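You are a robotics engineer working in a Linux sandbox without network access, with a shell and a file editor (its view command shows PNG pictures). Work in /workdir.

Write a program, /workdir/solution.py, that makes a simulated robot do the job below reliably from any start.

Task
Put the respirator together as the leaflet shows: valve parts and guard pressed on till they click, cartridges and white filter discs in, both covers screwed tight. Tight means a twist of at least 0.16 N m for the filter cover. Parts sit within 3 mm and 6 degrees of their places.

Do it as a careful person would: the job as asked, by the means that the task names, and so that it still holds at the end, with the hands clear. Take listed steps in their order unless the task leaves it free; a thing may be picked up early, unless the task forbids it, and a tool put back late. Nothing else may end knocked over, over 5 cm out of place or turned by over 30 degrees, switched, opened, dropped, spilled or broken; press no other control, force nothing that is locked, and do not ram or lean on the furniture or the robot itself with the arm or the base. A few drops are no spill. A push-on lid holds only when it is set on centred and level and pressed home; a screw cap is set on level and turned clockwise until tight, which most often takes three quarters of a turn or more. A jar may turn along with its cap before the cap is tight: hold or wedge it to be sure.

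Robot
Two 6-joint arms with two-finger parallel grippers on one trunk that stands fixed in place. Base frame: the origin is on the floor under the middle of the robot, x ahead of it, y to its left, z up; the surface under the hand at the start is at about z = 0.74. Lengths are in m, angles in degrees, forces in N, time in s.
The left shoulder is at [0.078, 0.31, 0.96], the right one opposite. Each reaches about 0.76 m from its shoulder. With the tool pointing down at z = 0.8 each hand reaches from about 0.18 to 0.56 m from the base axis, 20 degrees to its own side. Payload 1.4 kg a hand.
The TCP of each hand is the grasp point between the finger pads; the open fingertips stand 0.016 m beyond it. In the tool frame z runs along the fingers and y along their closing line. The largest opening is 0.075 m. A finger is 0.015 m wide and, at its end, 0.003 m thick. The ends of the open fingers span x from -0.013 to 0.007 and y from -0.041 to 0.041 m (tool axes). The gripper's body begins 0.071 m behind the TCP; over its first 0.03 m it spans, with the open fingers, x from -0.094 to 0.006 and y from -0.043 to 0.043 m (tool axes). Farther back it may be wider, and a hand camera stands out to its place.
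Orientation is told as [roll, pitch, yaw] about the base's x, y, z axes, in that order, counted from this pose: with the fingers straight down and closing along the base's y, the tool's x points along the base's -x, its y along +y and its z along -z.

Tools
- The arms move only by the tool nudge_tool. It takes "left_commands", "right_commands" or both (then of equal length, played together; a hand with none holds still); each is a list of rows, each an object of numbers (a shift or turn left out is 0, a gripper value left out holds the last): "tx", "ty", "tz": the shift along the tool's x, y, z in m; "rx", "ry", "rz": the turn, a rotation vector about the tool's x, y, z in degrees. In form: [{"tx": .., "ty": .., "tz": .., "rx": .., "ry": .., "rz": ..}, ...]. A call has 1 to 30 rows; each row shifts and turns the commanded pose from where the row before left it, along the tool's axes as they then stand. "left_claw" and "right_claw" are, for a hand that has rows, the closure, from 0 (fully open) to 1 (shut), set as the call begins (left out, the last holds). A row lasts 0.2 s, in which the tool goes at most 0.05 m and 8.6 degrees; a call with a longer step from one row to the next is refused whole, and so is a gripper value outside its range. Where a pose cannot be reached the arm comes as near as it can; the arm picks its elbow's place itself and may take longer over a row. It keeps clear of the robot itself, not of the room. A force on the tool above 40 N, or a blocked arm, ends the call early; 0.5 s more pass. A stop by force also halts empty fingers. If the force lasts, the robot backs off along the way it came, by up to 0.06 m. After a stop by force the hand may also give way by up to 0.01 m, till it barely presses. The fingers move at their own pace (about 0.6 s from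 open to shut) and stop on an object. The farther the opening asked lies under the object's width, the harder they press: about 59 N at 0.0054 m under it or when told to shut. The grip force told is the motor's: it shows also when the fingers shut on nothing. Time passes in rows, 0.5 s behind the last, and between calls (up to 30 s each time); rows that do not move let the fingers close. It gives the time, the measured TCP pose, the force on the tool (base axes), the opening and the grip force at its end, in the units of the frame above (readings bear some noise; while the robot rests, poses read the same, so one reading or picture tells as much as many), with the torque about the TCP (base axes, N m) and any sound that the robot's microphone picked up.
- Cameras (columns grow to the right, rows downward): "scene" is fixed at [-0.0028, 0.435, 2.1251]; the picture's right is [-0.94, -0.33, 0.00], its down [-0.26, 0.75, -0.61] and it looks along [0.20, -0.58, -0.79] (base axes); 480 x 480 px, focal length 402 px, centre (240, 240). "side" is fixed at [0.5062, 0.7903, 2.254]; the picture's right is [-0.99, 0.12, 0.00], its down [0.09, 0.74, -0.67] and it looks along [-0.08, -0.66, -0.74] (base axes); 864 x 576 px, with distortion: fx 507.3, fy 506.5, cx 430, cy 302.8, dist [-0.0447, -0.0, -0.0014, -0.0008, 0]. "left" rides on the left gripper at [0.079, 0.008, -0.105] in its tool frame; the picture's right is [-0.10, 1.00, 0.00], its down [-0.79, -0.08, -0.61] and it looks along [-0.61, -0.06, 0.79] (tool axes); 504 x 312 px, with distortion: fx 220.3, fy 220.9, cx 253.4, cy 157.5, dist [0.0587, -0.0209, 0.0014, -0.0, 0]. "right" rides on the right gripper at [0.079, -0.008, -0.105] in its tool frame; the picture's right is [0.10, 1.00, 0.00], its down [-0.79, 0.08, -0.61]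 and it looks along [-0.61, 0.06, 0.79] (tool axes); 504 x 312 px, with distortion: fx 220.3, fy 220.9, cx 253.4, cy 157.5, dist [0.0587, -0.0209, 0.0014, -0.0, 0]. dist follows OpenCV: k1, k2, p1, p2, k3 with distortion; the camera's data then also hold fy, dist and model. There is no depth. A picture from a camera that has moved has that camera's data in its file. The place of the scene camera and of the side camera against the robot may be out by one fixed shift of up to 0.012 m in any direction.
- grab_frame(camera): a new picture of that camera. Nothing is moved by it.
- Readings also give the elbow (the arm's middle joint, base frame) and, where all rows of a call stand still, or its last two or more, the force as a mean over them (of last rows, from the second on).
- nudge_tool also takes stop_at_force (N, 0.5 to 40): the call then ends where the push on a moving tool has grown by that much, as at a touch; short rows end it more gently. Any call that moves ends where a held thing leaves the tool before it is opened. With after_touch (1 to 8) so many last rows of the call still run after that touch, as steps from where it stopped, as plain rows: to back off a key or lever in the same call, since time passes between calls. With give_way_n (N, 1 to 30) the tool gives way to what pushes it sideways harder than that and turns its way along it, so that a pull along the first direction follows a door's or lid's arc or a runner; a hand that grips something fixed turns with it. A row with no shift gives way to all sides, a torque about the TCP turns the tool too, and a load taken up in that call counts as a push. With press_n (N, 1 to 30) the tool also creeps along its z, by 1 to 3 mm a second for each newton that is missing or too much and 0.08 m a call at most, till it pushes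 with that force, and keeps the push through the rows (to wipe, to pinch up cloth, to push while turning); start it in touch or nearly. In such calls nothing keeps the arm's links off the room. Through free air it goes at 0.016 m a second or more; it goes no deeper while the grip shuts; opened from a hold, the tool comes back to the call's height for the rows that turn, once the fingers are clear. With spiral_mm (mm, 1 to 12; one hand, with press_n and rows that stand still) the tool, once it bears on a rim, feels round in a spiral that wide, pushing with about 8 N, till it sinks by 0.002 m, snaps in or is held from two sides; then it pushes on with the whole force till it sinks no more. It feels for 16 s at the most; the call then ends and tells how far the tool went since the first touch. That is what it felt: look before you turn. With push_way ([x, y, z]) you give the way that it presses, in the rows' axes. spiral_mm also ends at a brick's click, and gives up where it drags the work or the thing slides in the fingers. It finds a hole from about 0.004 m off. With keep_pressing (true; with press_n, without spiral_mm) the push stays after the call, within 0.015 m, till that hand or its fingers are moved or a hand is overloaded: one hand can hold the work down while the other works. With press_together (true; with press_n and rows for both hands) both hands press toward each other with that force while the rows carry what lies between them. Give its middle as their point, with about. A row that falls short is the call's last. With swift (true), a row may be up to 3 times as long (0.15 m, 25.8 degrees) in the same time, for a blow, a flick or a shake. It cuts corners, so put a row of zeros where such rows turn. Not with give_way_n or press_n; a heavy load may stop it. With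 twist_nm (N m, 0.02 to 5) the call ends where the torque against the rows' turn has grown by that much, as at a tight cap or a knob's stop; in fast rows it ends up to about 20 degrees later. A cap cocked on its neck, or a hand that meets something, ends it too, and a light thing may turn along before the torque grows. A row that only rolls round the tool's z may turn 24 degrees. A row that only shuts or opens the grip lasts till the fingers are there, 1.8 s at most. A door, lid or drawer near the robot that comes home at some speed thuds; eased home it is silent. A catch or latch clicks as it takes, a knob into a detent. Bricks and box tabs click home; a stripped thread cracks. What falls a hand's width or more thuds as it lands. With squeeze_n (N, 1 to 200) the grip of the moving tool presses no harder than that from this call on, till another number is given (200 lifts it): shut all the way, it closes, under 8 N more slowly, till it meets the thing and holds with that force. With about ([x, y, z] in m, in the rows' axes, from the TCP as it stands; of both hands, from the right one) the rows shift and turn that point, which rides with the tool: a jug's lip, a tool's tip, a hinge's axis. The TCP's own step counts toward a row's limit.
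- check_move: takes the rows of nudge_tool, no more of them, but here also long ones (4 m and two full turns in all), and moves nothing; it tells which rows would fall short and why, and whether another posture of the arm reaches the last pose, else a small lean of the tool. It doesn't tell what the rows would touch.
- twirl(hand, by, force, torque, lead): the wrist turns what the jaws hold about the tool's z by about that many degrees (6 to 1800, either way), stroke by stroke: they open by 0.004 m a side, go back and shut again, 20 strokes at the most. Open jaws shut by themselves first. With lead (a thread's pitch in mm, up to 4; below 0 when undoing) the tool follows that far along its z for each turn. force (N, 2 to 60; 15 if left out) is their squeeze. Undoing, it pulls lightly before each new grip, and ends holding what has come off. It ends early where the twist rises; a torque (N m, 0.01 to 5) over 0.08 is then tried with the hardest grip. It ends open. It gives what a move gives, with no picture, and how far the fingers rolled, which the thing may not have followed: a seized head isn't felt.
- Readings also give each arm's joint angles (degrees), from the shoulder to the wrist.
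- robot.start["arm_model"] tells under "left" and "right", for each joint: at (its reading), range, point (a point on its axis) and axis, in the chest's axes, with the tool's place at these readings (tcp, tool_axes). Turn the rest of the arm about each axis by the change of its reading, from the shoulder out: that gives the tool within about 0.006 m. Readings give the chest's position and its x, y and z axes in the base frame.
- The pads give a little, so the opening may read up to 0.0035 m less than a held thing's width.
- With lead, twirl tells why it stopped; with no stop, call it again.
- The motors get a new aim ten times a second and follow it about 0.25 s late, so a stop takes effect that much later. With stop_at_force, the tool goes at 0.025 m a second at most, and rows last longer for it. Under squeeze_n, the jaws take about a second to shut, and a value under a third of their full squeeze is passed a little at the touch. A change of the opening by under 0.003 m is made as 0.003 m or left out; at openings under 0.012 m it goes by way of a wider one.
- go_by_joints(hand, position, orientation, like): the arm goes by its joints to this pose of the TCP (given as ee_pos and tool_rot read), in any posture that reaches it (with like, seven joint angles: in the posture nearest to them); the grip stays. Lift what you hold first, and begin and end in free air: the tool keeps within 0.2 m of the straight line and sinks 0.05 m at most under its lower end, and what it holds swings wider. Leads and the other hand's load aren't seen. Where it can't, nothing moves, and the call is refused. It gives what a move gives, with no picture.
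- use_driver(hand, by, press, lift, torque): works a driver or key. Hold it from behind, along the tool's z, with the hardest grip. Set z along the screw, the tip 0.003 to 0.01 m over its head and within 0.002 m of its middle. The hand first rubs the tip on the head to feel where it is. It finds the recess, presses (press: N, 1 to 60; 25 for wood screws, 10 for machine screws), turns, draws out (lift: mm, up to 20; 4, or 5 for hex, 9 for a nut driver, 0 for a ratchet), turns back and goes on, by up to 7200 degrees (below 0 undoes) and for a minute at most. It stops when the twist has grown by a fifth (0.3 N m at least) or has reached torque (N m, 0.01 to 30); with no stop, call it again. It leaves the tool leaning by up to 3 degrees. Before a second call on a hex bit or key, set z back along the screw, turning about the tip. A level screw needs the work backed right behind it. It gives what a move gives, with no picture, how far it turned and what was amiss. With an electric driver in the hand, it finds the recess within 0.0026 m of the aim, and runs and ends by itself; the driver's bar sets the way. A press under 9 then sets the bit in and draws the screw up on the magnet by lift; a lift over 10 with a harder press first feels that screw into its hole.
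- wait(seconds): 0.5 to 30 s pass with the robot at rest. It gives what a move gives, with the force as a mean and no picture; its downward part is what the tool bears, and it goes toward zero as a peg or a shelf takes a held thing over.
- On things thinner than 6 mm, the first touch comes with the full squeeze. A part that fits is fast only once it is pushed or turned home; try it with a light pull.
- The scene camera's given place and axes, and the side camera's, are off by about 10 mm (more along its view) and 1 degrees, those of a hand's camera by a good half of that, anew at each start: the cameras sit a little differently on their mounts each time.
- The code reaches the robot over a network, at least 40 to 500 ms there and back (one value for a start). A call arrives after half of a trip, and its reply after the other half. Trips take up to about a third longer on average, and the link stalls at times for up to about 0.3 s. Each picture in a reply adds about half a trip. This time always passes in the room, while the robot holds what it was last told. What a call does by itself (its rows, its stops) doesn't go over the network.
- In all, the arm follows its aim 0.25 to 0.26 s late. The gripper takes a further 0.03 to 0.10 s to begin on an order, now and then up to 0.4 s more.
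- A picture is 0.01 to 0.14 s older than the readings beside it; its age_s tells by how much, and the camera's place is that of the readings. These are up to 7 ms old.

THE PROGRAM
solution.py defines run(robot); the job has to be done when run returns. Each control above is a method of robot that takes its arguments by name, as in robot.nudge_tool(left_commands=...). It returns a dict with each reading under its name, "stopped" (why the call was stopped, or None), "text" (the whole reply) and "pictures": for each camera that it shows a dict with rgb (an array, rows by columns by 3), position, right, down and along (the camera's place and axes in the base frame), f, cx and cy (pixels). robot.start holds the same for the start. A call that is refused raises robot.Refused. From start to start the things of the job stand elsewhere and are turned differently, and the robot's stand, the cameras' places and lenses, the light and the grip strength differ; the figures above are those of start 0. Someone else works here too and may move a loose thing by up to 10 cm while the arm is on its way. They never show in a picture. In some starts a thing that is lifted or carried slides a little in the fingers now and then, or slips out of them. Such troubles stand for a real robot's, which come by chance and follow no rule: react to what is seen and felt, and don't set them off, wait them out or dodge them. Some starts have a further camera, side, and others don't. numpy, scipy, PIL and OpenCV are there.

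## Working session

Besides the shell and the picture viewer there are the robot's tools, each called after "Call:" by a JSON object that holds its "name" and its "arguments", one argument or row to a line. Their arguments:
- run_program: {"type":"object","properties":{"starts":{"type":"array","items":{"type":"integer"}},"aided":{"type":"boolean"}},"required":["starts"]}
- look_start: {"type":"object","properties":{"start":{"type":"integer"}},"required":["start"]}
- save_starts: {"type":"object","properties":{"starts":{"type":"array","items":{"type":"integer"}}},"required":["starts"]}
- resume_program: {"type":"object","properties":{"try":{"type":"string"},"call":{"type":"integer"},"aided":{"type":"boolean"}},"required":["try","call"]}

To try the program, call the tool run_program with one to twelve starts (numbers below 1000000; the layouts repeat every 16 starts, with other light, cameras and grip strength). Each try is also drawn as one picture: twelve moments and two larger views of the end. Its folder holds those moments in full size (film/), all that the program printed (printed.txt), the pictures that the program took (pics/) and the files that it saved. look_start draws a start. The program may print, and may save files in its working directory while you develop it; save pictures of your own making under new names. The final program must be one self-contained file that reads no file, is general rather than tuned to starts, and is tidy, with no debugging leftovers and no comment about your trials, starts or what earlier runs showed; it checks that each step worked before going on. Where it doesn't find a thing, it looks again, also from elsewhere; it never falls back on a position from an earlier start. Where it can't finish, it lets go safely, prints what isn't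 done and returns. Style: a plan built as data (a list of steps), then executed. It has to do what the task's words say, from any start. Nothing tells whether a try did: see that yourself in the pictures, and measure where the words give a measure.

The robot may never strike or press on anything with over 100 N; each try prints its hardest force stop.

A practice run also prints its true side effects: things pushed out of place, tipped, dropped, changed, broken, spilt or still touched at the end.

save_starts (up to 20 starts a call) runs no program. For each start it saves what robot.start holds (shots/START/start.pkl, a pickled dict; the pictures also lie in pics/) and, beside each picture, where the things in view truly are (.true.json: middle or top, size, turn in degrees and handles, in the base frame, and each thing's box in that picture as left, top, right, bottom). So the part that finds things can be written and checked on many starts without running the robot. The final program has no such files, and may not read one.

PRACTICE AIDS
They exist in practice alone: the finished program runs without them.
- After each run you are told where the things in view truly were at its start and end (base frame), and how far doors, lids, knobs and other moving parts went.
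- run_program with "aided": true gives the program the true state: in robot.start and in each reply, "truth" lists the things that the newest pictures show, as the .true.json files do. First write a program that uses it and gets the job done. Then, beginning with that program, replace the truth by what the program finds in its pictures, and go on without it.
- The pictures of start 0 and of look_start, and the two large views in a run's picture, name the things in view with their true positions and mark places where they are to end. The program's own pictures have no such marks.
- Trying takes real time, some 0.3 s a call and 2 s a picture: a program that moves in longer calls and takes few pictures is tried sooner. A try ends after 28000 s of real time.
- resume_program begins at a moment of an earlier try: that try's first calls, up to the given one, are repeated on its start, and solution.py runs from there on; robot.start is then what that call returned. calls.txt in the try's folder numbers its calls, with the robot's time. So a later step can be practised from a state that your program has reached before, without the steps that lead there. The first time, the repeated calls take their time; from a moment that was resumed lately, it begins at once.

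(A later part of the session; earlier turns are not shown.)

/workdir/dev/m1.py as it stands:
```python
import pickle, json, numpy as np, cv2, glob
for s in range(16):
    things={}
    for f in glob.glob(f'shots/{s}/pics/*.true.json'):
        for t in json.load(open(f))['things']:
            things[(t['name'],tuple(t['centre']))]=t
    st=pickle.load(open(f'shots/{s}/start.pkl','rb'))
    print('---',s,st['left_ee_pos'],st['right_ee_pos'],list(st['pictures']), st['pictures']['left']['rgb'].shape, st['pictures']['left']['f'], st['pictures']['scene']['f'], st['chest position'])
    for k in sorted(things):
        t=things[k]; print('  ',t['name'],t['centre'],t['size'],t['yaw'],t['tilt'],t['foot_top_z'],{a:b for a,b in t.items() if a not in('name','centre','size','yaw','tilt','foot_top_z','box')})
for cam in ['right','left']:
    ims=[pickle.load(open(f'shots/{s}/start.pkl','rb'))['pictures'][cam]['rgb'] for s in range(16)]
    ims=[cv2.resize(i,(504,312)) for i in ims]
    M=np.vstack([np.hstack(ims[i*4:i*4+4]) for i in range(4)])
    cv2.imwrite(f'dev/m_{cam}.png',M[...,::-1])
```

View /workdir/dev/m_right.png

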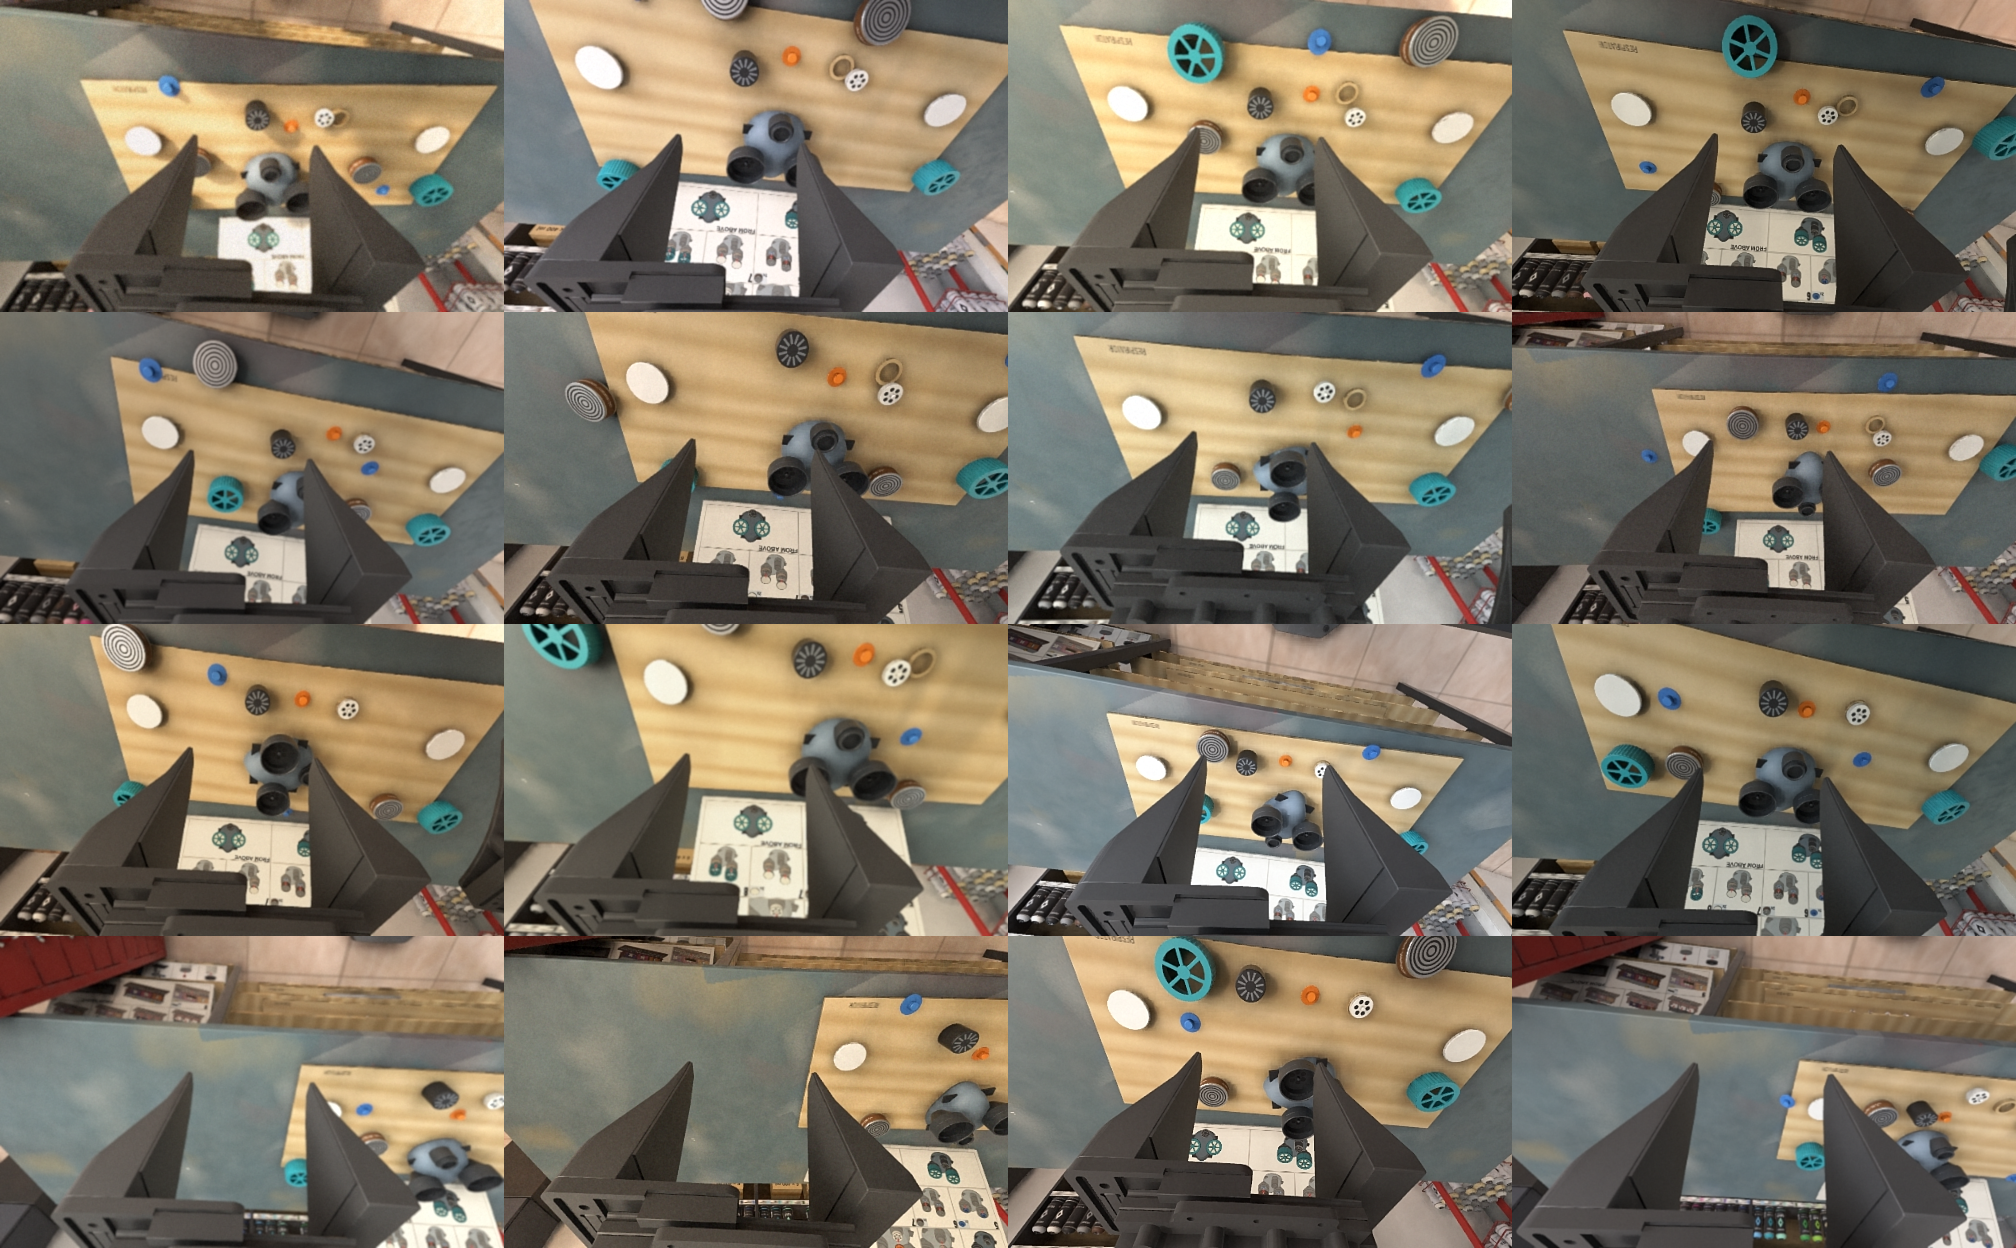

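```bash
cd /workdir; python3 dev/m1.py | tail -n +129
```

```text
--- 9 [0.2615, 0.0771, 1.0089] [0.3178, -0.2322, 0.9867] ['scene', 'right', 'left', 'side'] (312, 504, 3) 220.3 514.0 [0.0, 0.0, 0.9598]
   blue valve disc [0.195, -0.2, 0.746] [0.032, 0.032, 0.012] 128.0 0 [0.74, 0.752] {}
   blue valve disc [0.391, 0.027, 0.754] [0.032, 0.032, 0.012] 73.0 0 [0.748, 0.76] {}
   filter cartridge [0.244, -0.281, 0.761] [0.058, 0.058, 0.026] 140.0 0 [0.748, 0.774] {}
   filter cartridge [0.504, 0.068, 0.761] [0.058, 0.058, 0.026] 151.0 0 [0.748, 0.774] {}
   filter cover [0.293, -0.473, 0.757] [0.07, 0.07, 0.033] 118.0 0 [0.74, 0.773] {}
   filter cover [0.316, 0.31, 0.757] [0.07, 0.07, 0.033] -143.0 0 [0.74, 0.773] {}
   orange valve disc [0.283, -0.095, 0.754] [0.027, 0.027, 0.012] -89.0 0 [0.748, 0.76] {}
   respirator board [0.383, -0.093, 0.748] [0.66, 0.3, 0.016] -89.0 0 [0.74, 0.756] {}
   respirator facepiece [0.431, -0.092, 0.787] [0.16, 0.143, 0.078] -89.0 0 [0.748, 0.826] {}
   respirator leaflet [0.657, -0.117, 0.873] [0.42, 0.193, 0.265] -89.0 0 [0.74, 1.005] {}
   valve guard [0.289, -0.169, 0.765] [0.04, 0.04, 0.034] -89.0 0 [0.748, 0.782] {}
   valve seat [0.299, -0.048, 0.759] [0.03, 0.03, 0.022] 4.0 0 [0.748, 0.77] {}
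   white filter disc [0.328, 0.171, 0.758] [0.057, 0.057, 0.006] -89.0 0 [0.755, 0.761] {}
   white filter disc [0.338, -0.359, 0.758] [0.057, 0.057, 0.006] -89.0 0 [0.755, 0.761] {}
--- 10 [0.2998, 0.1451, 1.0214] [0.2551, -0.0976, 1.0295] ['scene', 'right', 'left', 'side'] (312, 504, 3) 220.3 558.6 [0.0, -0.0002, 0.9599]
   blue valve disc [0.357, 0.106, 0.754] [0.032, 0.032, 0.012] -141.0 0 [0.748, 0.76] {}
   blue valve disc [0.663, -0.335, 0.754] [0.032, 0.032, 0.012] 144.0 0 [0.748, 0.76] {}
   filter cartridge [0.39, -0.19, 0.761] [0.058, 0.058, 0.026] 178.0 0 [0.748, 0.774] {}
   filter cartridge [0.635, 0.17, 0.761] [0.058, 0.058, 0.026] 109.0 0 [0.748, 0.774] {}
   filter cover [0.551, -0.223, 0.765] [0.07, 0.07, 0.033] -108.0 0 [0.748, 0.781] {}
   filter cover [0.578, 0.296, 0.763] [0.07, 0.07, 0.033] 49.0 11 [0.737, 0.789] {}
   orange valve disc [0.404, -0.05, 0.754] [0.027, 0.027, 0.012] -88.0 0 [0.748, 0.76] {}
   respirator board [0.504, -0.046, 0.748] [0.66, 0.3, 0.016] -88.0 0 [0.74, 0.756] {}
   respirator facepiece [0.539, -0.024, 0.787] [0.16, 0.143, 0.078] 73.0 0 [0.748, 0.826] {}
   valve guard [0.412, -0.125, 0.765] [0.04, 0.04, 0.034] -88.0 0 [0.748, 0.782] {}
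   valve seat [0.406, 0.025, 0.761] [0.03, 0.03, 0.022] -88.0 0 [0.75, 0.772] {}
   white filter disc [0.444, 0.217, 0.758] [0.057, 0.057, 0.006] -88.0 0 [0.755, 0.761] {}
   white filter disc [0.464, -0.313, 0.758] [0.057, 0.057, 0.006] -88.0 0 [0.755, 0.761] {}
--- 11 [0.2686, 0.0539, 1.0121] [0.2887, -0.1667, 0.9868] ['scene', 'right', 'left', 'side'] (312, 504, 3) 220.3 325.0 [-0.0001, -0.0001, 0.9598]
   blue valve disc [0.335, -0.293, 0.754] [0.032, 0.032, 0.012] -118.0 0 [0.748, 0.76] {}
   blue valve disc [0.403, 0.033, 0.754] [0.032, 0.032, 0.012] 115.0 0 [0.748, 0.76] {}
   filter cartridge [0.44, -0.279, 0.761] [0.058, 0.058, 0.026] -80.0 0 [0.748, 0.774] {}
   filter cartridge [0.557, 0.041, 0.761] [0.058, 0.058, 0.026] 20.0 0 [0.748, 0.774] {}
   filter cover [0.457, -0.371, 0.765] [0.07, 0.07, 0.033] -94.0 0 [0.748, 0.781] {}
   filter cover [0.488, 0.237, 0.763] [0.07, 0.07, 0.033] 120.0 11 [0.737, 0.789] {}
   orange valve disc [0.325, -0.09, 0.754] [0.027, 0.027, 0.012] -115.0 0 [0.748, 0.76] {}
   respirator board [0.407, -0.097, 0.748] [0.66, 0.3, 0.016] -94.0 0 [0.74, 0.756] {}
   respirator facepiece [0.456, -0.101, 0.787] [0.16, 0.143, 0.078] -94.0 0 [0.748, 0.826] {}
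   respirator leaflet [0.71, -0.114, 0.873] [0.42, 0.193, 0.265] -90.0 0 [0.74, 1.005] {}
   valve guard [0.309, -0.145, 0.765] [0.04, 0.04, 0.034] -174.0 0 [0.748, 0.782] {}
   valve seat [0.318, -0.015, 0.761] [0.03, 0.03, 0.022] -94.0 0 [0.75, 0.772] {}
   white filter disc [0.338, -0.357, 0.758] [0.057, 0.057, 0.006] -94.0 0 [0.755, 0.761] {}
   white filter disc [0.377, 0.171, 0.758] [0.057, 0.057, 0.006] -94.0 0 [0.755, 0.761] {}
--- 12 [0.2671, 0.4549, 0.9853] [0.2599, -0.4705, 0.9861] ['scene', 'right', 'left', 'side'] (312, 504, 3) 220.3 400.6 [-0.0, -0.0, 0.9601]
   blue valve disc [0.406, 0.154, 0.754] [0.032, 0.032, 0.012] -155.0 0 [0.748, 0.76] {}
   blue valve disc [0.463, -0.239, 0.754] [0.032, 0.032, 0.012] -26.0 0 [0.748, 0.76] {}
   filter cartridge [0.506, 0.128, 0.761] [0.058, 0.058, 0.026] 102.0 0 [0.748, 0.774] {}
   filter cartridge [0.551, -0.198, 0.761] [0.058, 0.058, 0.026] 31.0 0 [0.748, 0.774] {}
   filter cover [0.559, 0.248, 0.765] [0.07, 0.07, 0.033] 19.0 0 [0.748, 0.781] {}
   filter cover [0.665, -0.337, 0.765] [0.07, 0.07, 0.033] -87.0 0 [0.748, 0.781] {}
   orange valve disc [0.463, -0.057, 0.754] [0.027, 0.027, 0.012] 180.0 0 [0.748, 0.76] {}
   respirator facepiece [0.594, -0.036, 0.787] [0.16, 0.143, 0.078] -58.0 0 [0.748, 0.826] {}
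   valve guard [0.408, -0.133, 0.765] [0.04, 0.04, 0.034] -137.0 0 [0.748, 0.782] {}
   valve seat [0.419, -0.022, 0.759] [0.03, 0.03, 0.022] 3.0 0 [0.748, 0.77] {}
   white filter disc [0.47, -0.315, 0.758] [0.057, 0.057, 0.006] -90.0 0 [0.755, 0.761] {}
   white filter disc [0.47, 0.215, 0.758] [0.057, 0.057, 0.006] -90.0 0 [0.755, 0.761] {}
--- 13 [0.3291, 0.2166, 0.9883] [0.282, -0.437, 1.019] ['scene', 'right', 'left', 'side'] (312, 504, 3) 220.3 512.7 [-0.0002, -0.0, 0.9602]
   blue valve disc [0.307, -0.176, 0.754] [0.032, 0.032, 0.012] 26.0 0 [0.748, 0.76] {}
   blue valve disc [0.431, 0.154, 0.754] [0.032, 0.032, 0.012] -161.0 0 [0.748, 0.76] {}
   filter cartridge [0.55, 0.179, 0.761] [0.058, 0.058, 0.026] -93.0 0 [0.748, 0.774] {}
   filter cartridge [0.572, -0.142, 0.761] [0.058, 0.058, 0.026] 89.0 0 [0.748, 0.774] {}
   filter cover [0.418, 0.409, 0.757] [0.07, 0.07, 0.033] -167.0 0 [0.74, 0.773] {}
   filter cover [0.582, -0.256, 0.765] [0.07, 0.07, 0.033] 31.0 0 [0.748, 0.781] {}
   orange valve disc [0.391, -0.007, 0.754] [0.027, 0.027, 0.012] 51.0 0 [0.748, 0.76] {}
   respirator board [0.445, 0.015, 0.748] [0.66, 0.3, 0.016] -89.0 0 [0.74, 0.756] {}
   respirator facepiece [0.518, 0.018, 0.787] [0.16, 0.143, 0.078] 106.0 0 [0.748, 0.826] {}
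   valve guard [0.356, -0.083, 0.765] [0.04, 0.04, 0.034] 152.0 0 [0.748, 0.782] {}
   valve seat [0.384, 0.089, 0.759] [0.03, 0.03, 0.022] -54.0 0 [0.748, 0.77] {}
   white filter disc [0.393, 0.28, 0.758] [0.057, 0.057, 0.006] -89.0 0 [0.755, 0.761] {}
   white filter disc [0.398, -0.25, 0.758] [0.057, 0.057, 0.006] -89.0 0 [0.755, 0.761] {}
--- 14 [0.3022, 0.138, 1.0197] [0.3149, -0.1122, 0.9882] ['scene', 'right', 'left', 'side'] (312, 504, 3) 220.3 619.8 [-0.0, -0.0, 0.9601]
   blue valve disc [0.377, -0.221, 0.754] [0.032, 0.032, 0.012] 71.0 0 [0.748, 0.76] {}
   blue valve disc [0.549, -0.282, 0.754] [0.032, 0.032, 0.012] 82.0 0 [0.748, 0.76] {}
   filter cartridge [0.266, 0.094, 0.758] [0.058, 0.058, 0.026] 89.0 11 [0.739, 0.776] {}
   filter cartridge [0.507, -0.193, 0.761] [0.058, 0.058, 0.026] -98.0 0 [0.748, 0.774] {}
   filter cover [0.301, -0.21, 0.765] [0.07, 0.07, 0.033] -111.0 0 [0.748, 0.781] {}
   filter cover [0.48, 0.217, 0.765] [0.07, 0.07, 0.033] -58.0 0 [0.748, 0.781] {}
   orange valve disc [0.326, -0.038, 0.754] [0.027, 0.027, 0.012] -93.0 0 [0.748, 0.76] {}
   respirator board [0.426, -0.044, 0.748] [0.66, 0.3, 0.016] -93.0 0 [0.74, 0.756] {}
   respirator facepiece [0.481, -0.027, 0.787] [0.16, 0.143, 0.078] -171.0 0 [0.748, 0.826] {}
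   respirator leaflet [0.712, -0.12, 0.873] [0.42, 0.193, 0.265] -91.0 0 [0.74, 1.005] {}
   valve guard [0.311, -0.126, 0.765] [0.04, 0.04, 0.034] 162.0 0 [0.748, 0.782] {}
   valve seat [0.334, 0.036, 0.761] [0.03, 0.03, 0.022] -93.0 0 [0.75, 0.772] {}
   white filter disc [0.362, -0.306, 0.758] [0.057, 0.057, 0.006] -93.0 0 [0.755, 0.761] {}
   white filter disc [0.389, 0.224, 0.758] [0.057, 0.057, 0.006] -93.0 0 [0.755, 0.761] {}
--- 15 [0.3085, 0.1252, 0.9878] [0.2428, -0.487, 0.9865] ['scene', 'right', 'left', 'side'] (312, 504, 3) 220.3 357.5 [-0.0001, -0.0001, 0.9601]
   blue valve disc [0.464, -0.432, 0.751] [0.032, 0.032, 0.012] -72.0 22 [0.738, 0.764] {}
   blue valve disc [0.667, 0.198, 0.754] [0.032, 0.032, 0.012] -139.0 0 [0.748, 0.76] {}
   filter cartridge [0.462, 0.075, 0.761] [0.058, 0.058, 0.026] -74.0 0 [0.748, 0.774] {}
   filter cartridge [0.465, -0.246, 0.761] [0.058, 0.058, 0.026] 80.0 0 [0.748, 0.774] {}
   filter cover [0.564, 0.255, 0.762] [0.07, 0.07, 0.033] -164.0 9 [0.739, 0.785] {}
   filter cover [0.62, -0.352, 0.765] [0.07, 0.07, 0.033] -34.0 0 [0.748, 0.781] {}
   orange valve disc [0.469, -0.108, 0.754] [0.027, 0.027, 0.012] 172.0 0 [0.748, 0.76] {}
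   respirator board [0.522, -0.095, 0.748] [0.66, 0.3, 0.016] -91.0 0 [0.74, 0.756] {}
   respirator facepiece [0.575, -0.112, 0.787] [0.16, 0.143, 0.078] -95.0 0 [0.748, 0.826] {}
   valve guard [0.452, -0.172, 0.765] [0.04, 0.04, 0.034] 159.0 0 [0.748, 0.782] {}
   valve seat [0.405, -0.093, 0.759] [0.03, 0.03, 0.022] 110.0 0 [0.748, 0.77] {}
   white filter disc [0.468, -0.359, 0.758] [0.057, 0.057, 0.006] -91.0 0 [0.755, 0.761] {}
   white filter disc [0.476, 0.171, 0.758] [0.057, 0.057, 0.006] -91.0 0 [0.755, 0.761] {}
```

View /workdir/dev/m_left.png

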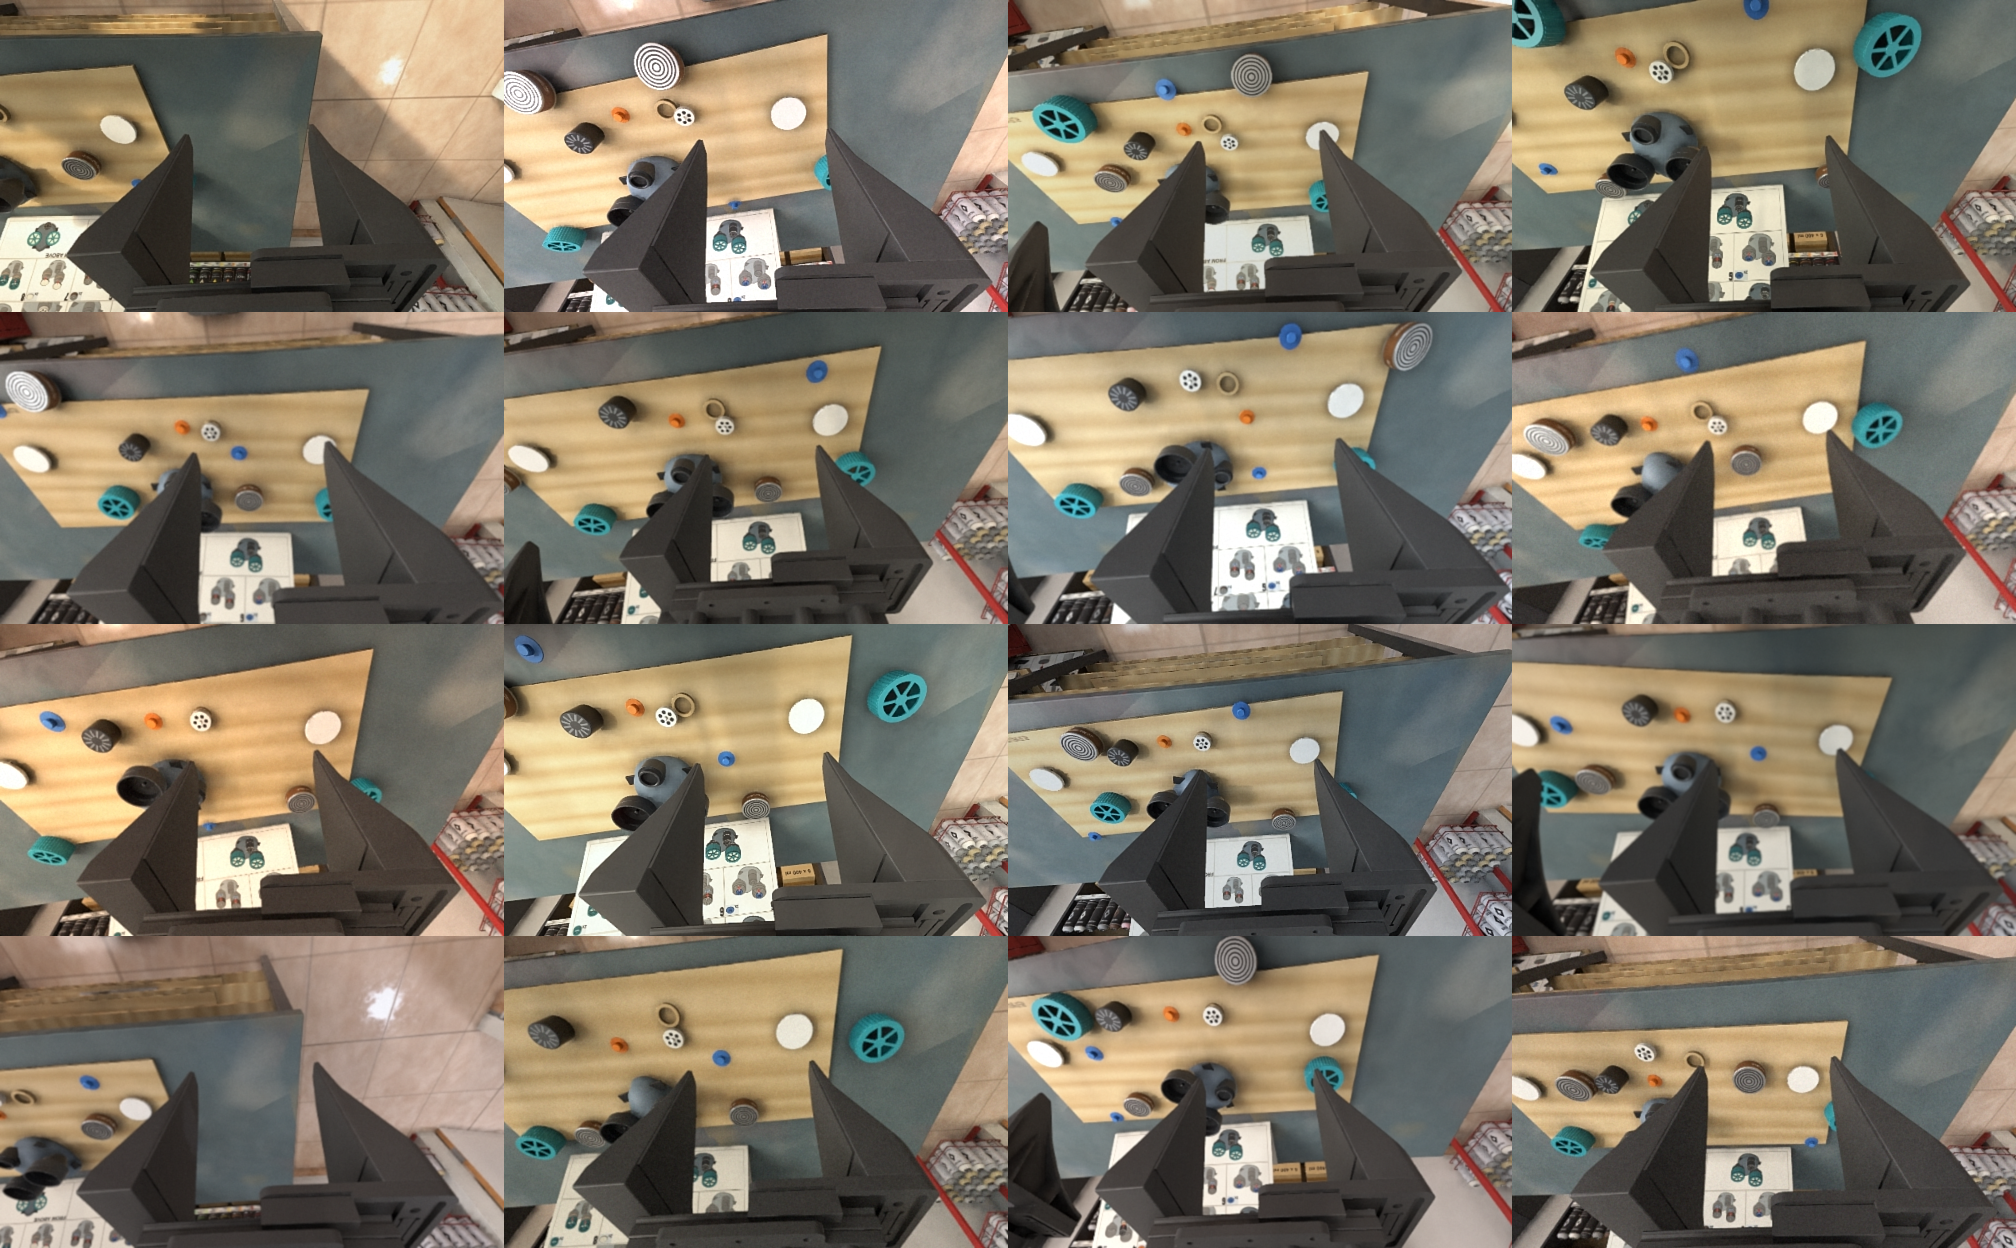

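```bash
cd /workdir; cat > dev/lib0.py <<'E'
import numpy as np, pickle, cv2
from scipy.spatial.transform import Rotation as Rot
R0=np.diag([-1.,1,-1])
def rpy2R(rpy): return Rot.from_euler('xyz',rpy,degrees=True).as_matrix()@R0
def R2rpy(R): return Rot.from_matrix(R@R0).as_euler('xyz',degrees=True)
class B:
    def __init__(s,robot):
        s.r=robot; s.last=robot.start; s.log=[]; s.n=0
    def pose(s,h): return np.array(s.last[h+'_ee_pos']),rpy2R(s.last[h+'_tool_rot'])
    def rows(s,p0,Ra,p1,Rb,step=0.04,ang=8):
        rv=Rot.from_matrix(Ra.T@Rb).as_rotvec()
        n=int(max(1,np.ceil(np.linalg.norm(p1-p0)/step),np.ceil(np.degrees(np.linalg.norm(rv))/ang)))
        out=[];R=Ra
        for i in range(n):
            t=R.T@(p1-p0)/n; r=np.degrees(rv)/n
            out.append(dict(tx=t[0],ty=t[1],tz=t[2],rx=r[0],ry=r[1],rz=r[2]))
            R=R@Rot.from_rotvec(rv/n).as_matrix()
        return [{k:float(v) for k,v in o.items()} for o in out]
    def call(s,name,**kw):
        r=getattr(s.r,name)(**kw)
        if 'left_ee_pos' in r: s.last=r
        s.log.append((name,kw,r))
        return r
    def go(s,h,p,rpy,step=0.04,**kw):
        p0,Ra=s.pose(h); Rb=rpy2R(rpy) if np.ndim(rpy)==1 else rpy
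        rows=s.rows(p0,Ra,np.array(p,float),Rb,step)
        for i in range(0,len(rows),30):
            r=s.call('nudge_tool',**{h+'_commands':rows[i:i+30]},**kw)
        print('go',h,np.round(p,4),np.round(R2rpy(Rb),1),'->',r[h+'_ee_pos'],r[h+'_tool_rot'],r[h+'_ft_force'],r['stopped'],r['time'])
        return r
    def pic(s,c):
        r=s.call('grab_frame',camera=c); return r
    def save(s): pickle.dump(s.log,open('log.pkl','wb'))
E
cat dev/lib0.py > solution.py; cat >> solution.py <<'E'
def run(robot):
    b=B(robot)
    print(robot.start.get('truth'))
    r=b.go('left',[0.27,0.35,0.99],[0,0,0])
    print(r['text']); print(r.keys())
    r=b.call('nudge_tool',left_commands=[{}]); print(r['text'])
    r=b.call('nudge_tool',left_commands=[{}]); print(r['text'])
    r=b.call('nudge_tool',left_commands=[{}]); print(r['text'])
    r=b.pic('right'); print(r['text']); print(r.keys())
    b.go('right',[0.40,-0.15,0.99],[0,-40,0])
    b.pic('right')
    for y in (-0.27,-0.15,-0.03):
        for x,z in ((0.60,0.95),(0.545,0.865)):
            b.go('right',[x,y,z],[0,-42,0])
            b.pic('right')
    b.save()
E
```

```text
(no output)
```

Call:
{"name": "run_program", "arguments": {
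  "starts": [1],
  "aided": true
}}

```text
start 1: the program ran to its end; ended at 27 s after 19 calls; force stops 0; side effects: none; picture: runs/003_start1/film.png
truly, at the start (base frame, m): respirator facepiece middle [0.472, -0.148, 0.787], turned -88.0 degrees; filter cartridge middle [0.262, -0.056, 0.759], turned 175.0 degrees; white filter disc middle [0.364, 0.114, 0.758], turned -88.0 degrees; filter cartridge middle [0.265, -0.252, 0.759], turned 141.0 degrees; white filter disc middle [0.383, -0.416, 0.758], turned -88.0 degrees; valve seat middle [0.337, -0.051, 0.76], turned -16.0 degrees; orange valve disc middle [0.323, -0.153, 0.754], turned -88.0 degrees; valve guard middle [0.346, -0.217, 0.765], turned 89.0 degrees; blue valve disc middle [0.574, -0.023, 0.752], turned 136.0 degrees; filter cover middle [0.5, 0.193, 0.763], turned 21.0 degrees; blue valve disc middle [0.277, -0.356, 0.753], turned -142.0 degrees; filter cover middle [0.592, -0.428, 0.763], turned -96.0 degrees; respirator board middle [0.423, -0.15, 0.748], turned -88.0 degrees; respirator leaflet middle [0.707, -0.15, 0.873], turned -90.0 degrees
truly, at the end (base frame, m): respirator facepiece middle [0.472, -0.148, 0.787], turned -88.0 degrees; filter cartridge middle [0.262, -0.056, 0.759], turned 175.0 degrees; white filter disc middle [0.364, 0.114, 0.758], turned -88.0 degrees; filter cartridge middle [0.265, -0.252, 0.759], turned 141.0 degrees; white filter disc middle [0.383, -0.416, 0.758], turned -88.0 degrees; valve seat middle [0.337, -0.051, 0.76], turned -16.0 degrees; orange valve disc middle [0.323, -0.153, 0.754], turned -88.0 degrees; valve guard middle [0.346, -0.217, 0.765], turned 89.0 degrees; blue valve disc middle [0.574, -0.023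, 0.752], turned 136.0 degrees; filter cover middle [0.5, 0.193, 0.763], turned 21.0 degrees; blue valve disc middle [0.277, -0.356, 0.753], turned -142.0 degrees; filter cover middle [0.592, -0.428, 0.763], turned -96.0 degrees; respirator board middle [0.423, -0.15, 0.748], turned -88.0 degrees; respirator leaflet middle [0.707, -0.15, 0.873], turned -90.0 degrees
ce: [-1.8, -1.1, -2.5]
left_mean force: [-2.57, -1.46, -2.42]
left_torque: [0.04, -0.04, 0.04]
left_gripper_width: 0.0751
left_grip_force: 0.1
left_joint angles: [-10.7, -2.6, 0.0, 105.0, 77.8, 90.2, -10.8]
left_elbow: [0.068, 0.3009, 1.2239]
right_ee_pos: [0.3294, -0.2168, 0.9871]
right_tool_rot: [0.4, -0.2, 0.0]
right_ft_force: [-0.3, -0.5, -0.1]
right_mean force: [0.02, -0.21, -0.14]
right_torque: [0.05, -0.01, -0.02]
right_gripper_width: 0.0751
right_grip_force: 0.1
right_joint angles: [14.7, 11.2, 0.0, 90.7, 77.9, 89.6, 14.7]
right_elbow: [0.129, -0.2819, 1.2192]
left joints allow a turn about the tool's z of: [110.0, -140.0]
chest position: [-0.0001, 0.0001, 0.9599]
chest axes: [[1.0, 0.0, 0.0], [0.0, 1.0, 0.0], [0.0, 0.0, 1.0]]
time: 6.4
left_ee_pos: [0.2707, 0.3493, 0.9898]
left_tool_rot: [0.2, 0.2, -0.1]
left_ft_force: [-1.8, -2.0, -1.4]
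left_mean force: [-1.93, -1.33, -2.14]
left_torque: [0.04, -0.04, 0.03]
left_gripper_width: 0.0751
left_grip_force: 0.1
left_joint angles: [-10.7, -2.6, 0.0, 105.0, 77.8, 90.2, -10.8]
left_elbow: [0.068, 0.3009, 1.2239]
right_ee_pos: [0.3294, -0.2167, 0.9871]
right_tool_rot: [0.4, -0.2, 0.0]
right_ft_force: [0.0, 0.0, 0.5]
right_mean force: [-0.36, -0.21, -0.11]
right_torque: [0.01, 0.0, 0.02]
right_gripper_width: 0.0751
right_grip_force: 0.0
right_joint angles: [14.7, 11.2, 0.0, 90.7, 77.9, 89.6, 14.7]
right_elbow: [0.129, -0.2819, 1.2192]
left joints allow a turn about the tool's z of: [110.0, -140.0]
chest position: [-0.0001, 0.0001, 0.9599]
chest axes: [[1.0, 0.0, 0.0], [0.0, 1.0, 0.0], [0.0, 0.0, 1.0]]
taken
dict_keys(['stopped', 'text', 'taken', 'truth', 'pictures'])
go right [ 0.4  -0.15  0.99] [  0. -40.   0.] -> [0.4007, -0.1489, 0.9877] [-0.4, -39.0, 0.4] [4.0, 1.7, 1.6] None 9.2
go right [ 0.6  -0.27  0.95] [  0. -42.   0.] -> [0.5929, -0.2704, 0.9562] [0.6, -42.8, -0.8] [-8.6, -1.0, -1.9] None 12.3
go right [ 0.545 -0.27   0.865] [  0. -42.   0.] -> [0.5513, -0.2723, 0.859] [0.1, -41.3, -0.1] [5.1, -0.6, -0.1] None 14.7
go right [ 0.6  -0.15  0.95] [  0. -42.   0.] -> [0.5989, -0.1481, 0.9593] [0.0, -43.1, 0.5] [0.7, 0.3, -0.4] None 17.9
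go right [ 0.545 -0.15   0.865] [  0. -42.   0.] -> [0.5444, -0.1495, 0.8568] [-0.8, -41.1, 0.7] [6.9, 3.5, -0.4] None 20.4
go right [ 0.6  -0.03  0.95] [  0. -42.   0.] -> [0.6012, -0.0337, 0.9635] [1.5, -43.2, -1.2] [-9.2, -5.6, -2.8] None 23.2
go right [ 0.545 -0.03   0.865] [  0. -42.   0.] -> [0.5408, -0.0294, 0.8498] [-1.1, -40.8, 0.6] [8.7, 5.4, -1.3] None 25.8
```

```bash
cd /workdir; ls -R runs/003_start1; cat runs/003_start1/calls.txt | cut -c1-200; head -c 6000 runs/003_start1/printed.txt | tail -c 3500
```

```text
runs/003_start1:
calls.txt
film
film.png
log.pkl
pics
printed.txt
solution.py

runs/003_start1/film:
00_0s.png
01_0s.png
02_5s.png
03_5s.png
04_12s.png
05_12s.png
06_18s.png
07_18s.png
08_23s.png
09_23s.png
10_27s.png
11_27s.png

runs/003_start1/pics:
000_left.json
000_left.png
000_right.json
000_right.png
000_scene.json
000_scene.png
000_side.json
000_side.png
006_right.json
006_right.png
008_right.json
008_right.png
011_right.json
011_right.png
013_right.json
013_right.png
016_right.json
016_right.png
018_right.json
018_right.png
021_right.json
021_right.png
023_right.json
023_right.png
1 2.5 s nudge_tool
2 3.8 s nudge_tool
3 5.0 s nudge_tool
4 6.4 s nudge_tool
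5 6.9 s grab_frame
6 9.2 s nudge_tool
7 9.8 s grab_frame
8 12.3 s nudge_tool
9 12.9 s grab_frame
10 14.7 s nudge_tool
11 15.3 s grab_frame
12 17.9 s nudge_tool
13 18.5 s grab_frame
14 20.4 s nudge_tool
15 20.9 s grab_frame
16 23.2 s nudge_tool
17 23.8 s grab_frame
18 25.8 s nudge_tool
19 26.4 s grab_frame
167, 0.9871]
right_tool_rot: [0.4, -0.2, 0.0]
right_ft_force: [-0.7, -0.1, 0.2]
right_torque: [0.01, -0.01, -0.01]
right_gripper_width: 0.0751
right_grip_force: 0.0
right_joint angles: [14.7, 11.2, 0.0, 90.7, 77.9, 89.6, 14.7]
right_elbow: [0.129, -0.2819, 1.2192]
left joints allow a turn about the tool's z of: [110.0, -140.0]
chest position: [-0.0001, 0.0001, 0.9599]
chest axes: [[1.0, 0.0, 0.0], [0.0, 1.0, 0.0], [0.0, 0.0, 1.0]]
dict_keys(['stopped', 'text', 'time', 'left_ee_pos', 'left_tool_rot', 'left_ft_force', 'left_torque', 'left_gripper_width', 'left_grip_force', 'left_joint angles', 'left_elbow', 'right_ee_pos', 'right_tool_rot', 'right_ft_force', 'right_torque', 'right_gripper_width', 'right_grip_force', 'right_joint angles', 'right_elbow', "left joints allow a turn about the tool's z of", 'chest position', 'chest axes', 'truth', 'pictures'])
time: 3.8
left_ee_pos: [0.2706, 0.3492, 0.9897]
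left_tool_rot: [0.2, 0.2, -0.1]
left_ft_force: [-2.1, -2.3, -2.5]
left_mean force: [-2.14, -1.37, -2.08]
left_torque: [0.06, -0.04, 0.01]
left_gripper_width: 0.0751
left_grip_force: 0.0
left_joint angles: [-10.7, -2.6, 0.0, 105.0, 77.8, 90.2, -10.8]
left_elbow: [0.068, 0.3009, 1.2239]
right_ee_pos: [0.3294, -0.2168, 0.9871]
right_tool_rot: [0.4, -0.2, 0.0]
right_ft_force: [0.8, -0.9, -1.1]
right_mean force: [-0.05, 0.14, 0.18]
right_torque: [-0.03, 0.0, 0.01]
right_gripper_width: 0.0751
right_grip_force: 0.0
right_joint angles: [14.7, 11.2, 0.0, 90.7, 77.9, 89.6, 14.7]
right_elbow: [0.129, -0.2819, 1.2192]
left joints allow a turn about the tool's z of: [110.0, -140.0]
chest position: [-0.0001, 0.0001, 0.9599]
chest axes: [[1.0, 0.0, 0.0], [0.0, 1.0, 0.0], [0.0, 0.0, 1.0]]
time: 5.0
left_ee_pos: [0.2706, 0.3492, 0.9897]
left_tool_rot: [0.2, 0.2, -0.1]
left_ft_force: [-1.8, -1.1, -2.5]
left_mean force: [-2.57, -1.46, -2.42]
left_torque: [0.04, -0.04, 0.04]
left_gripper_width: 0.0751
left_grip_force: 0.1
left_joint angles: [-10.7, -2.6, 0.0, 105.0, 77.8, 90.2, -10.8]
left_elbow: [0.068, 0.3009, 1.2239]
right_ee_pos: [0.3294, -0.2168, 0.9871]
right_tool_rot: [0.4, -0.2, 0.0]
right_ft_force: [-0.3, -0.5, -0.1]
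right_mean force: [0.02, -0.21, -0.14]
right_torque: [0.05, -0.01, -0.02]
right_gripper_width: 0.0751
right_grip_force: 0.1
right_joint angles: [14.7, 11.2, 0.0, 90.7, 77.9, 89.6, 14.7]
right_elbow: [0.129, -0.2819, 1.2192]
left joints allow a turn about the tool's z of: [110.0, -140.0]
chest position: [-0.0001, 0.0001, 0.9599]
chest axes: [[1.0, 0.0, 0.0], [0.0, 1.0, 0.0], [0.0, 0.0, 1.0]]
time: 6.4
left_ee_pos: [0.2707, 0.3493, 0.9898]
left_tool_rot: [0.2, 0.2, -0.1]
left_ft_force: [-1.8, -2.0, -1.4]
left_mean force: [-1.93, -1.33, -2.14]
left_torque: [0.04, -0.04, 0.03]
left_gripper_width: 0.0751
left_grip_force: 0.1
left_joint angles: [-10.7, -2.6, 0.0, 105.0, 77.8, 90.2, -10.8]
left_elbow: [0.068, 0.3009, 1.2239]
right_ee_pos: [0.3294, -0.2167, 0.9871]
right_tool_rot: [0.4, -0.2, 0.0]
right_ft_force: [0.0, 0.0, 0.5]
right_mean force: [-0.36, -0.21, -0.11]
right_torque: [0.01, 0.0, 0.02]
right_gripper_width: 0.0751
right_grip_force: 0.0
right_joint angles: [14.7, 11.2, 0.0, 90.7, 77.9, 89.6, 14.7]
right_elbow: [0.129, -0.2819, 1.2192]
left joints allow a turn about the tool's z of: [110.0, -140.0]
chest position: [-0.0001, 0.0001, 0.9599]
chest axes: [[1.0, 0.0, 0.0], [0.0, 1.0, 0.0], [0.0, 0.0, 1.0]]
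taken
dict_keys(['stopped', 'text', 'taken', 'truth', 'pictures'])
go right [ 0.4  -0.15  0.99] [  0. -40.   0.] -> [0.4007, -0.1489, 0.
```

View /workdir/runs/003_start1/film.png

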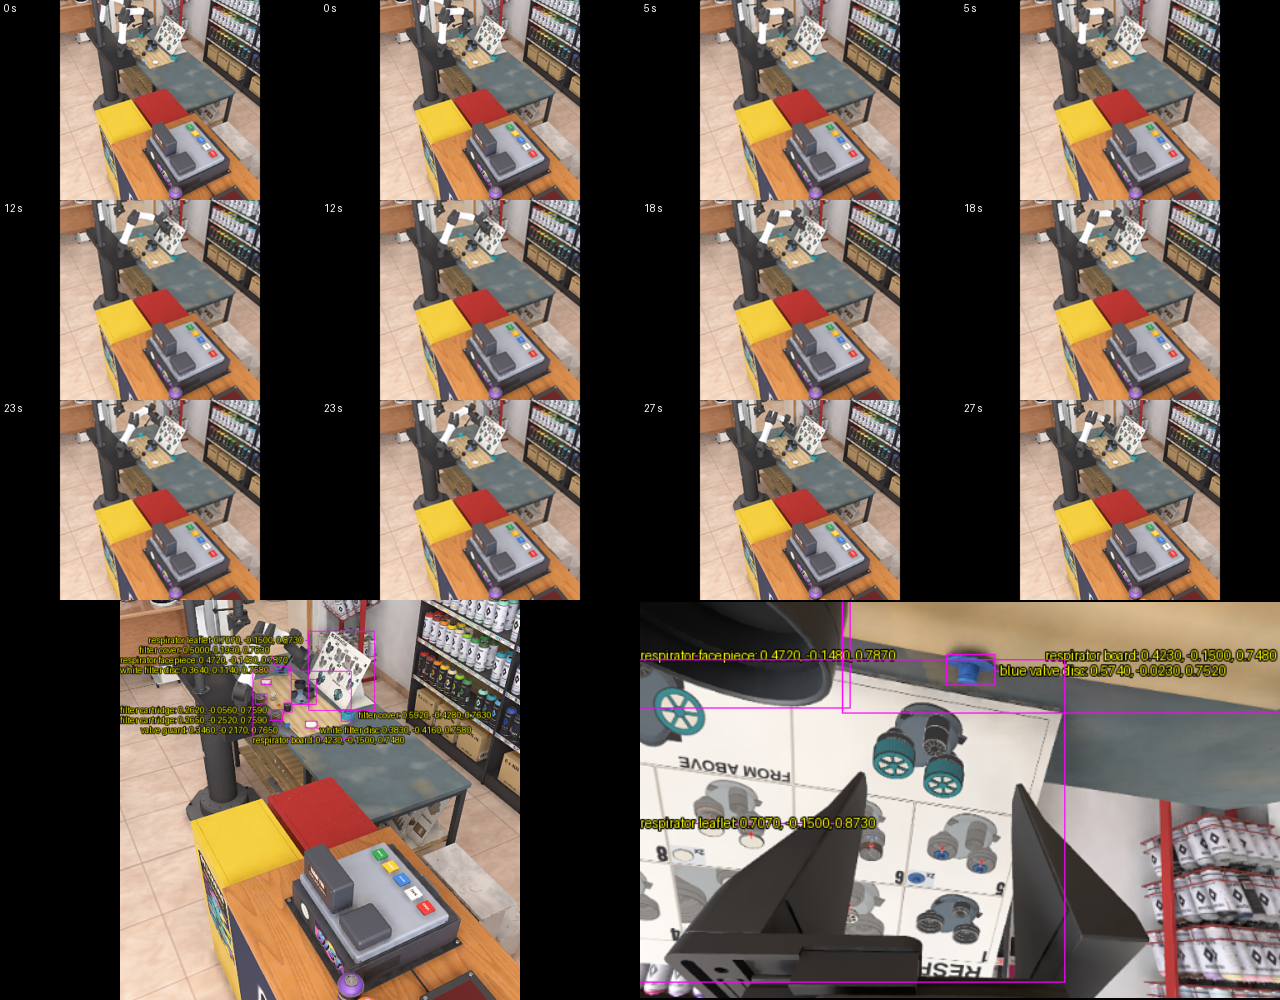

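```bash
cd /workdir; cat > dev/mont.py <<'E'
import sys,cv2,numpy as np
# usage: mont.py out cols scale rot files...
out,cols,scale,rot=sys.argv[1],int(sys.argv[2]),float(sys.argv[3]),int(sys.argv[4])
ims=[]
for f in sys.argv[5:]:
    i=cv2.imread(f)
    if rot: i=i[::-1,::-1].copy()
    i=cv2.resize(i,None,fx=scale,fy=scale,interpolation=cv2.INTER_CUBIC if scale>=1 else cv2.INTER_AREA)
    cv2.putText(i,f.split('/')[-1][:-4],(4,14),0,0.5,(0,255,255),1)
    ims.append(i)
H=max(i.shape[0] for i in ims);W=max(i.shape[1] for i in ims)
ims=[cv2.copyMakeBorder(i,0,H-i.shape[0],0,W-i.shape[1],0) for i in ims]
while len(ims)%cols: ims.append(np.zeros_like(ims[0]))
cv2.imwrite(out,np.vstack([np.hstack(ims[i:i+cols]) for i in range(0,len(ims),cols)]))
E
P=runs/003_start1/pics; python3 dev/mont.py dev/a.png 2 2 1 $P/008_right.png $P/011_right.png $P/016_right.png $P/021_right.png
```

```text
(no output)
```

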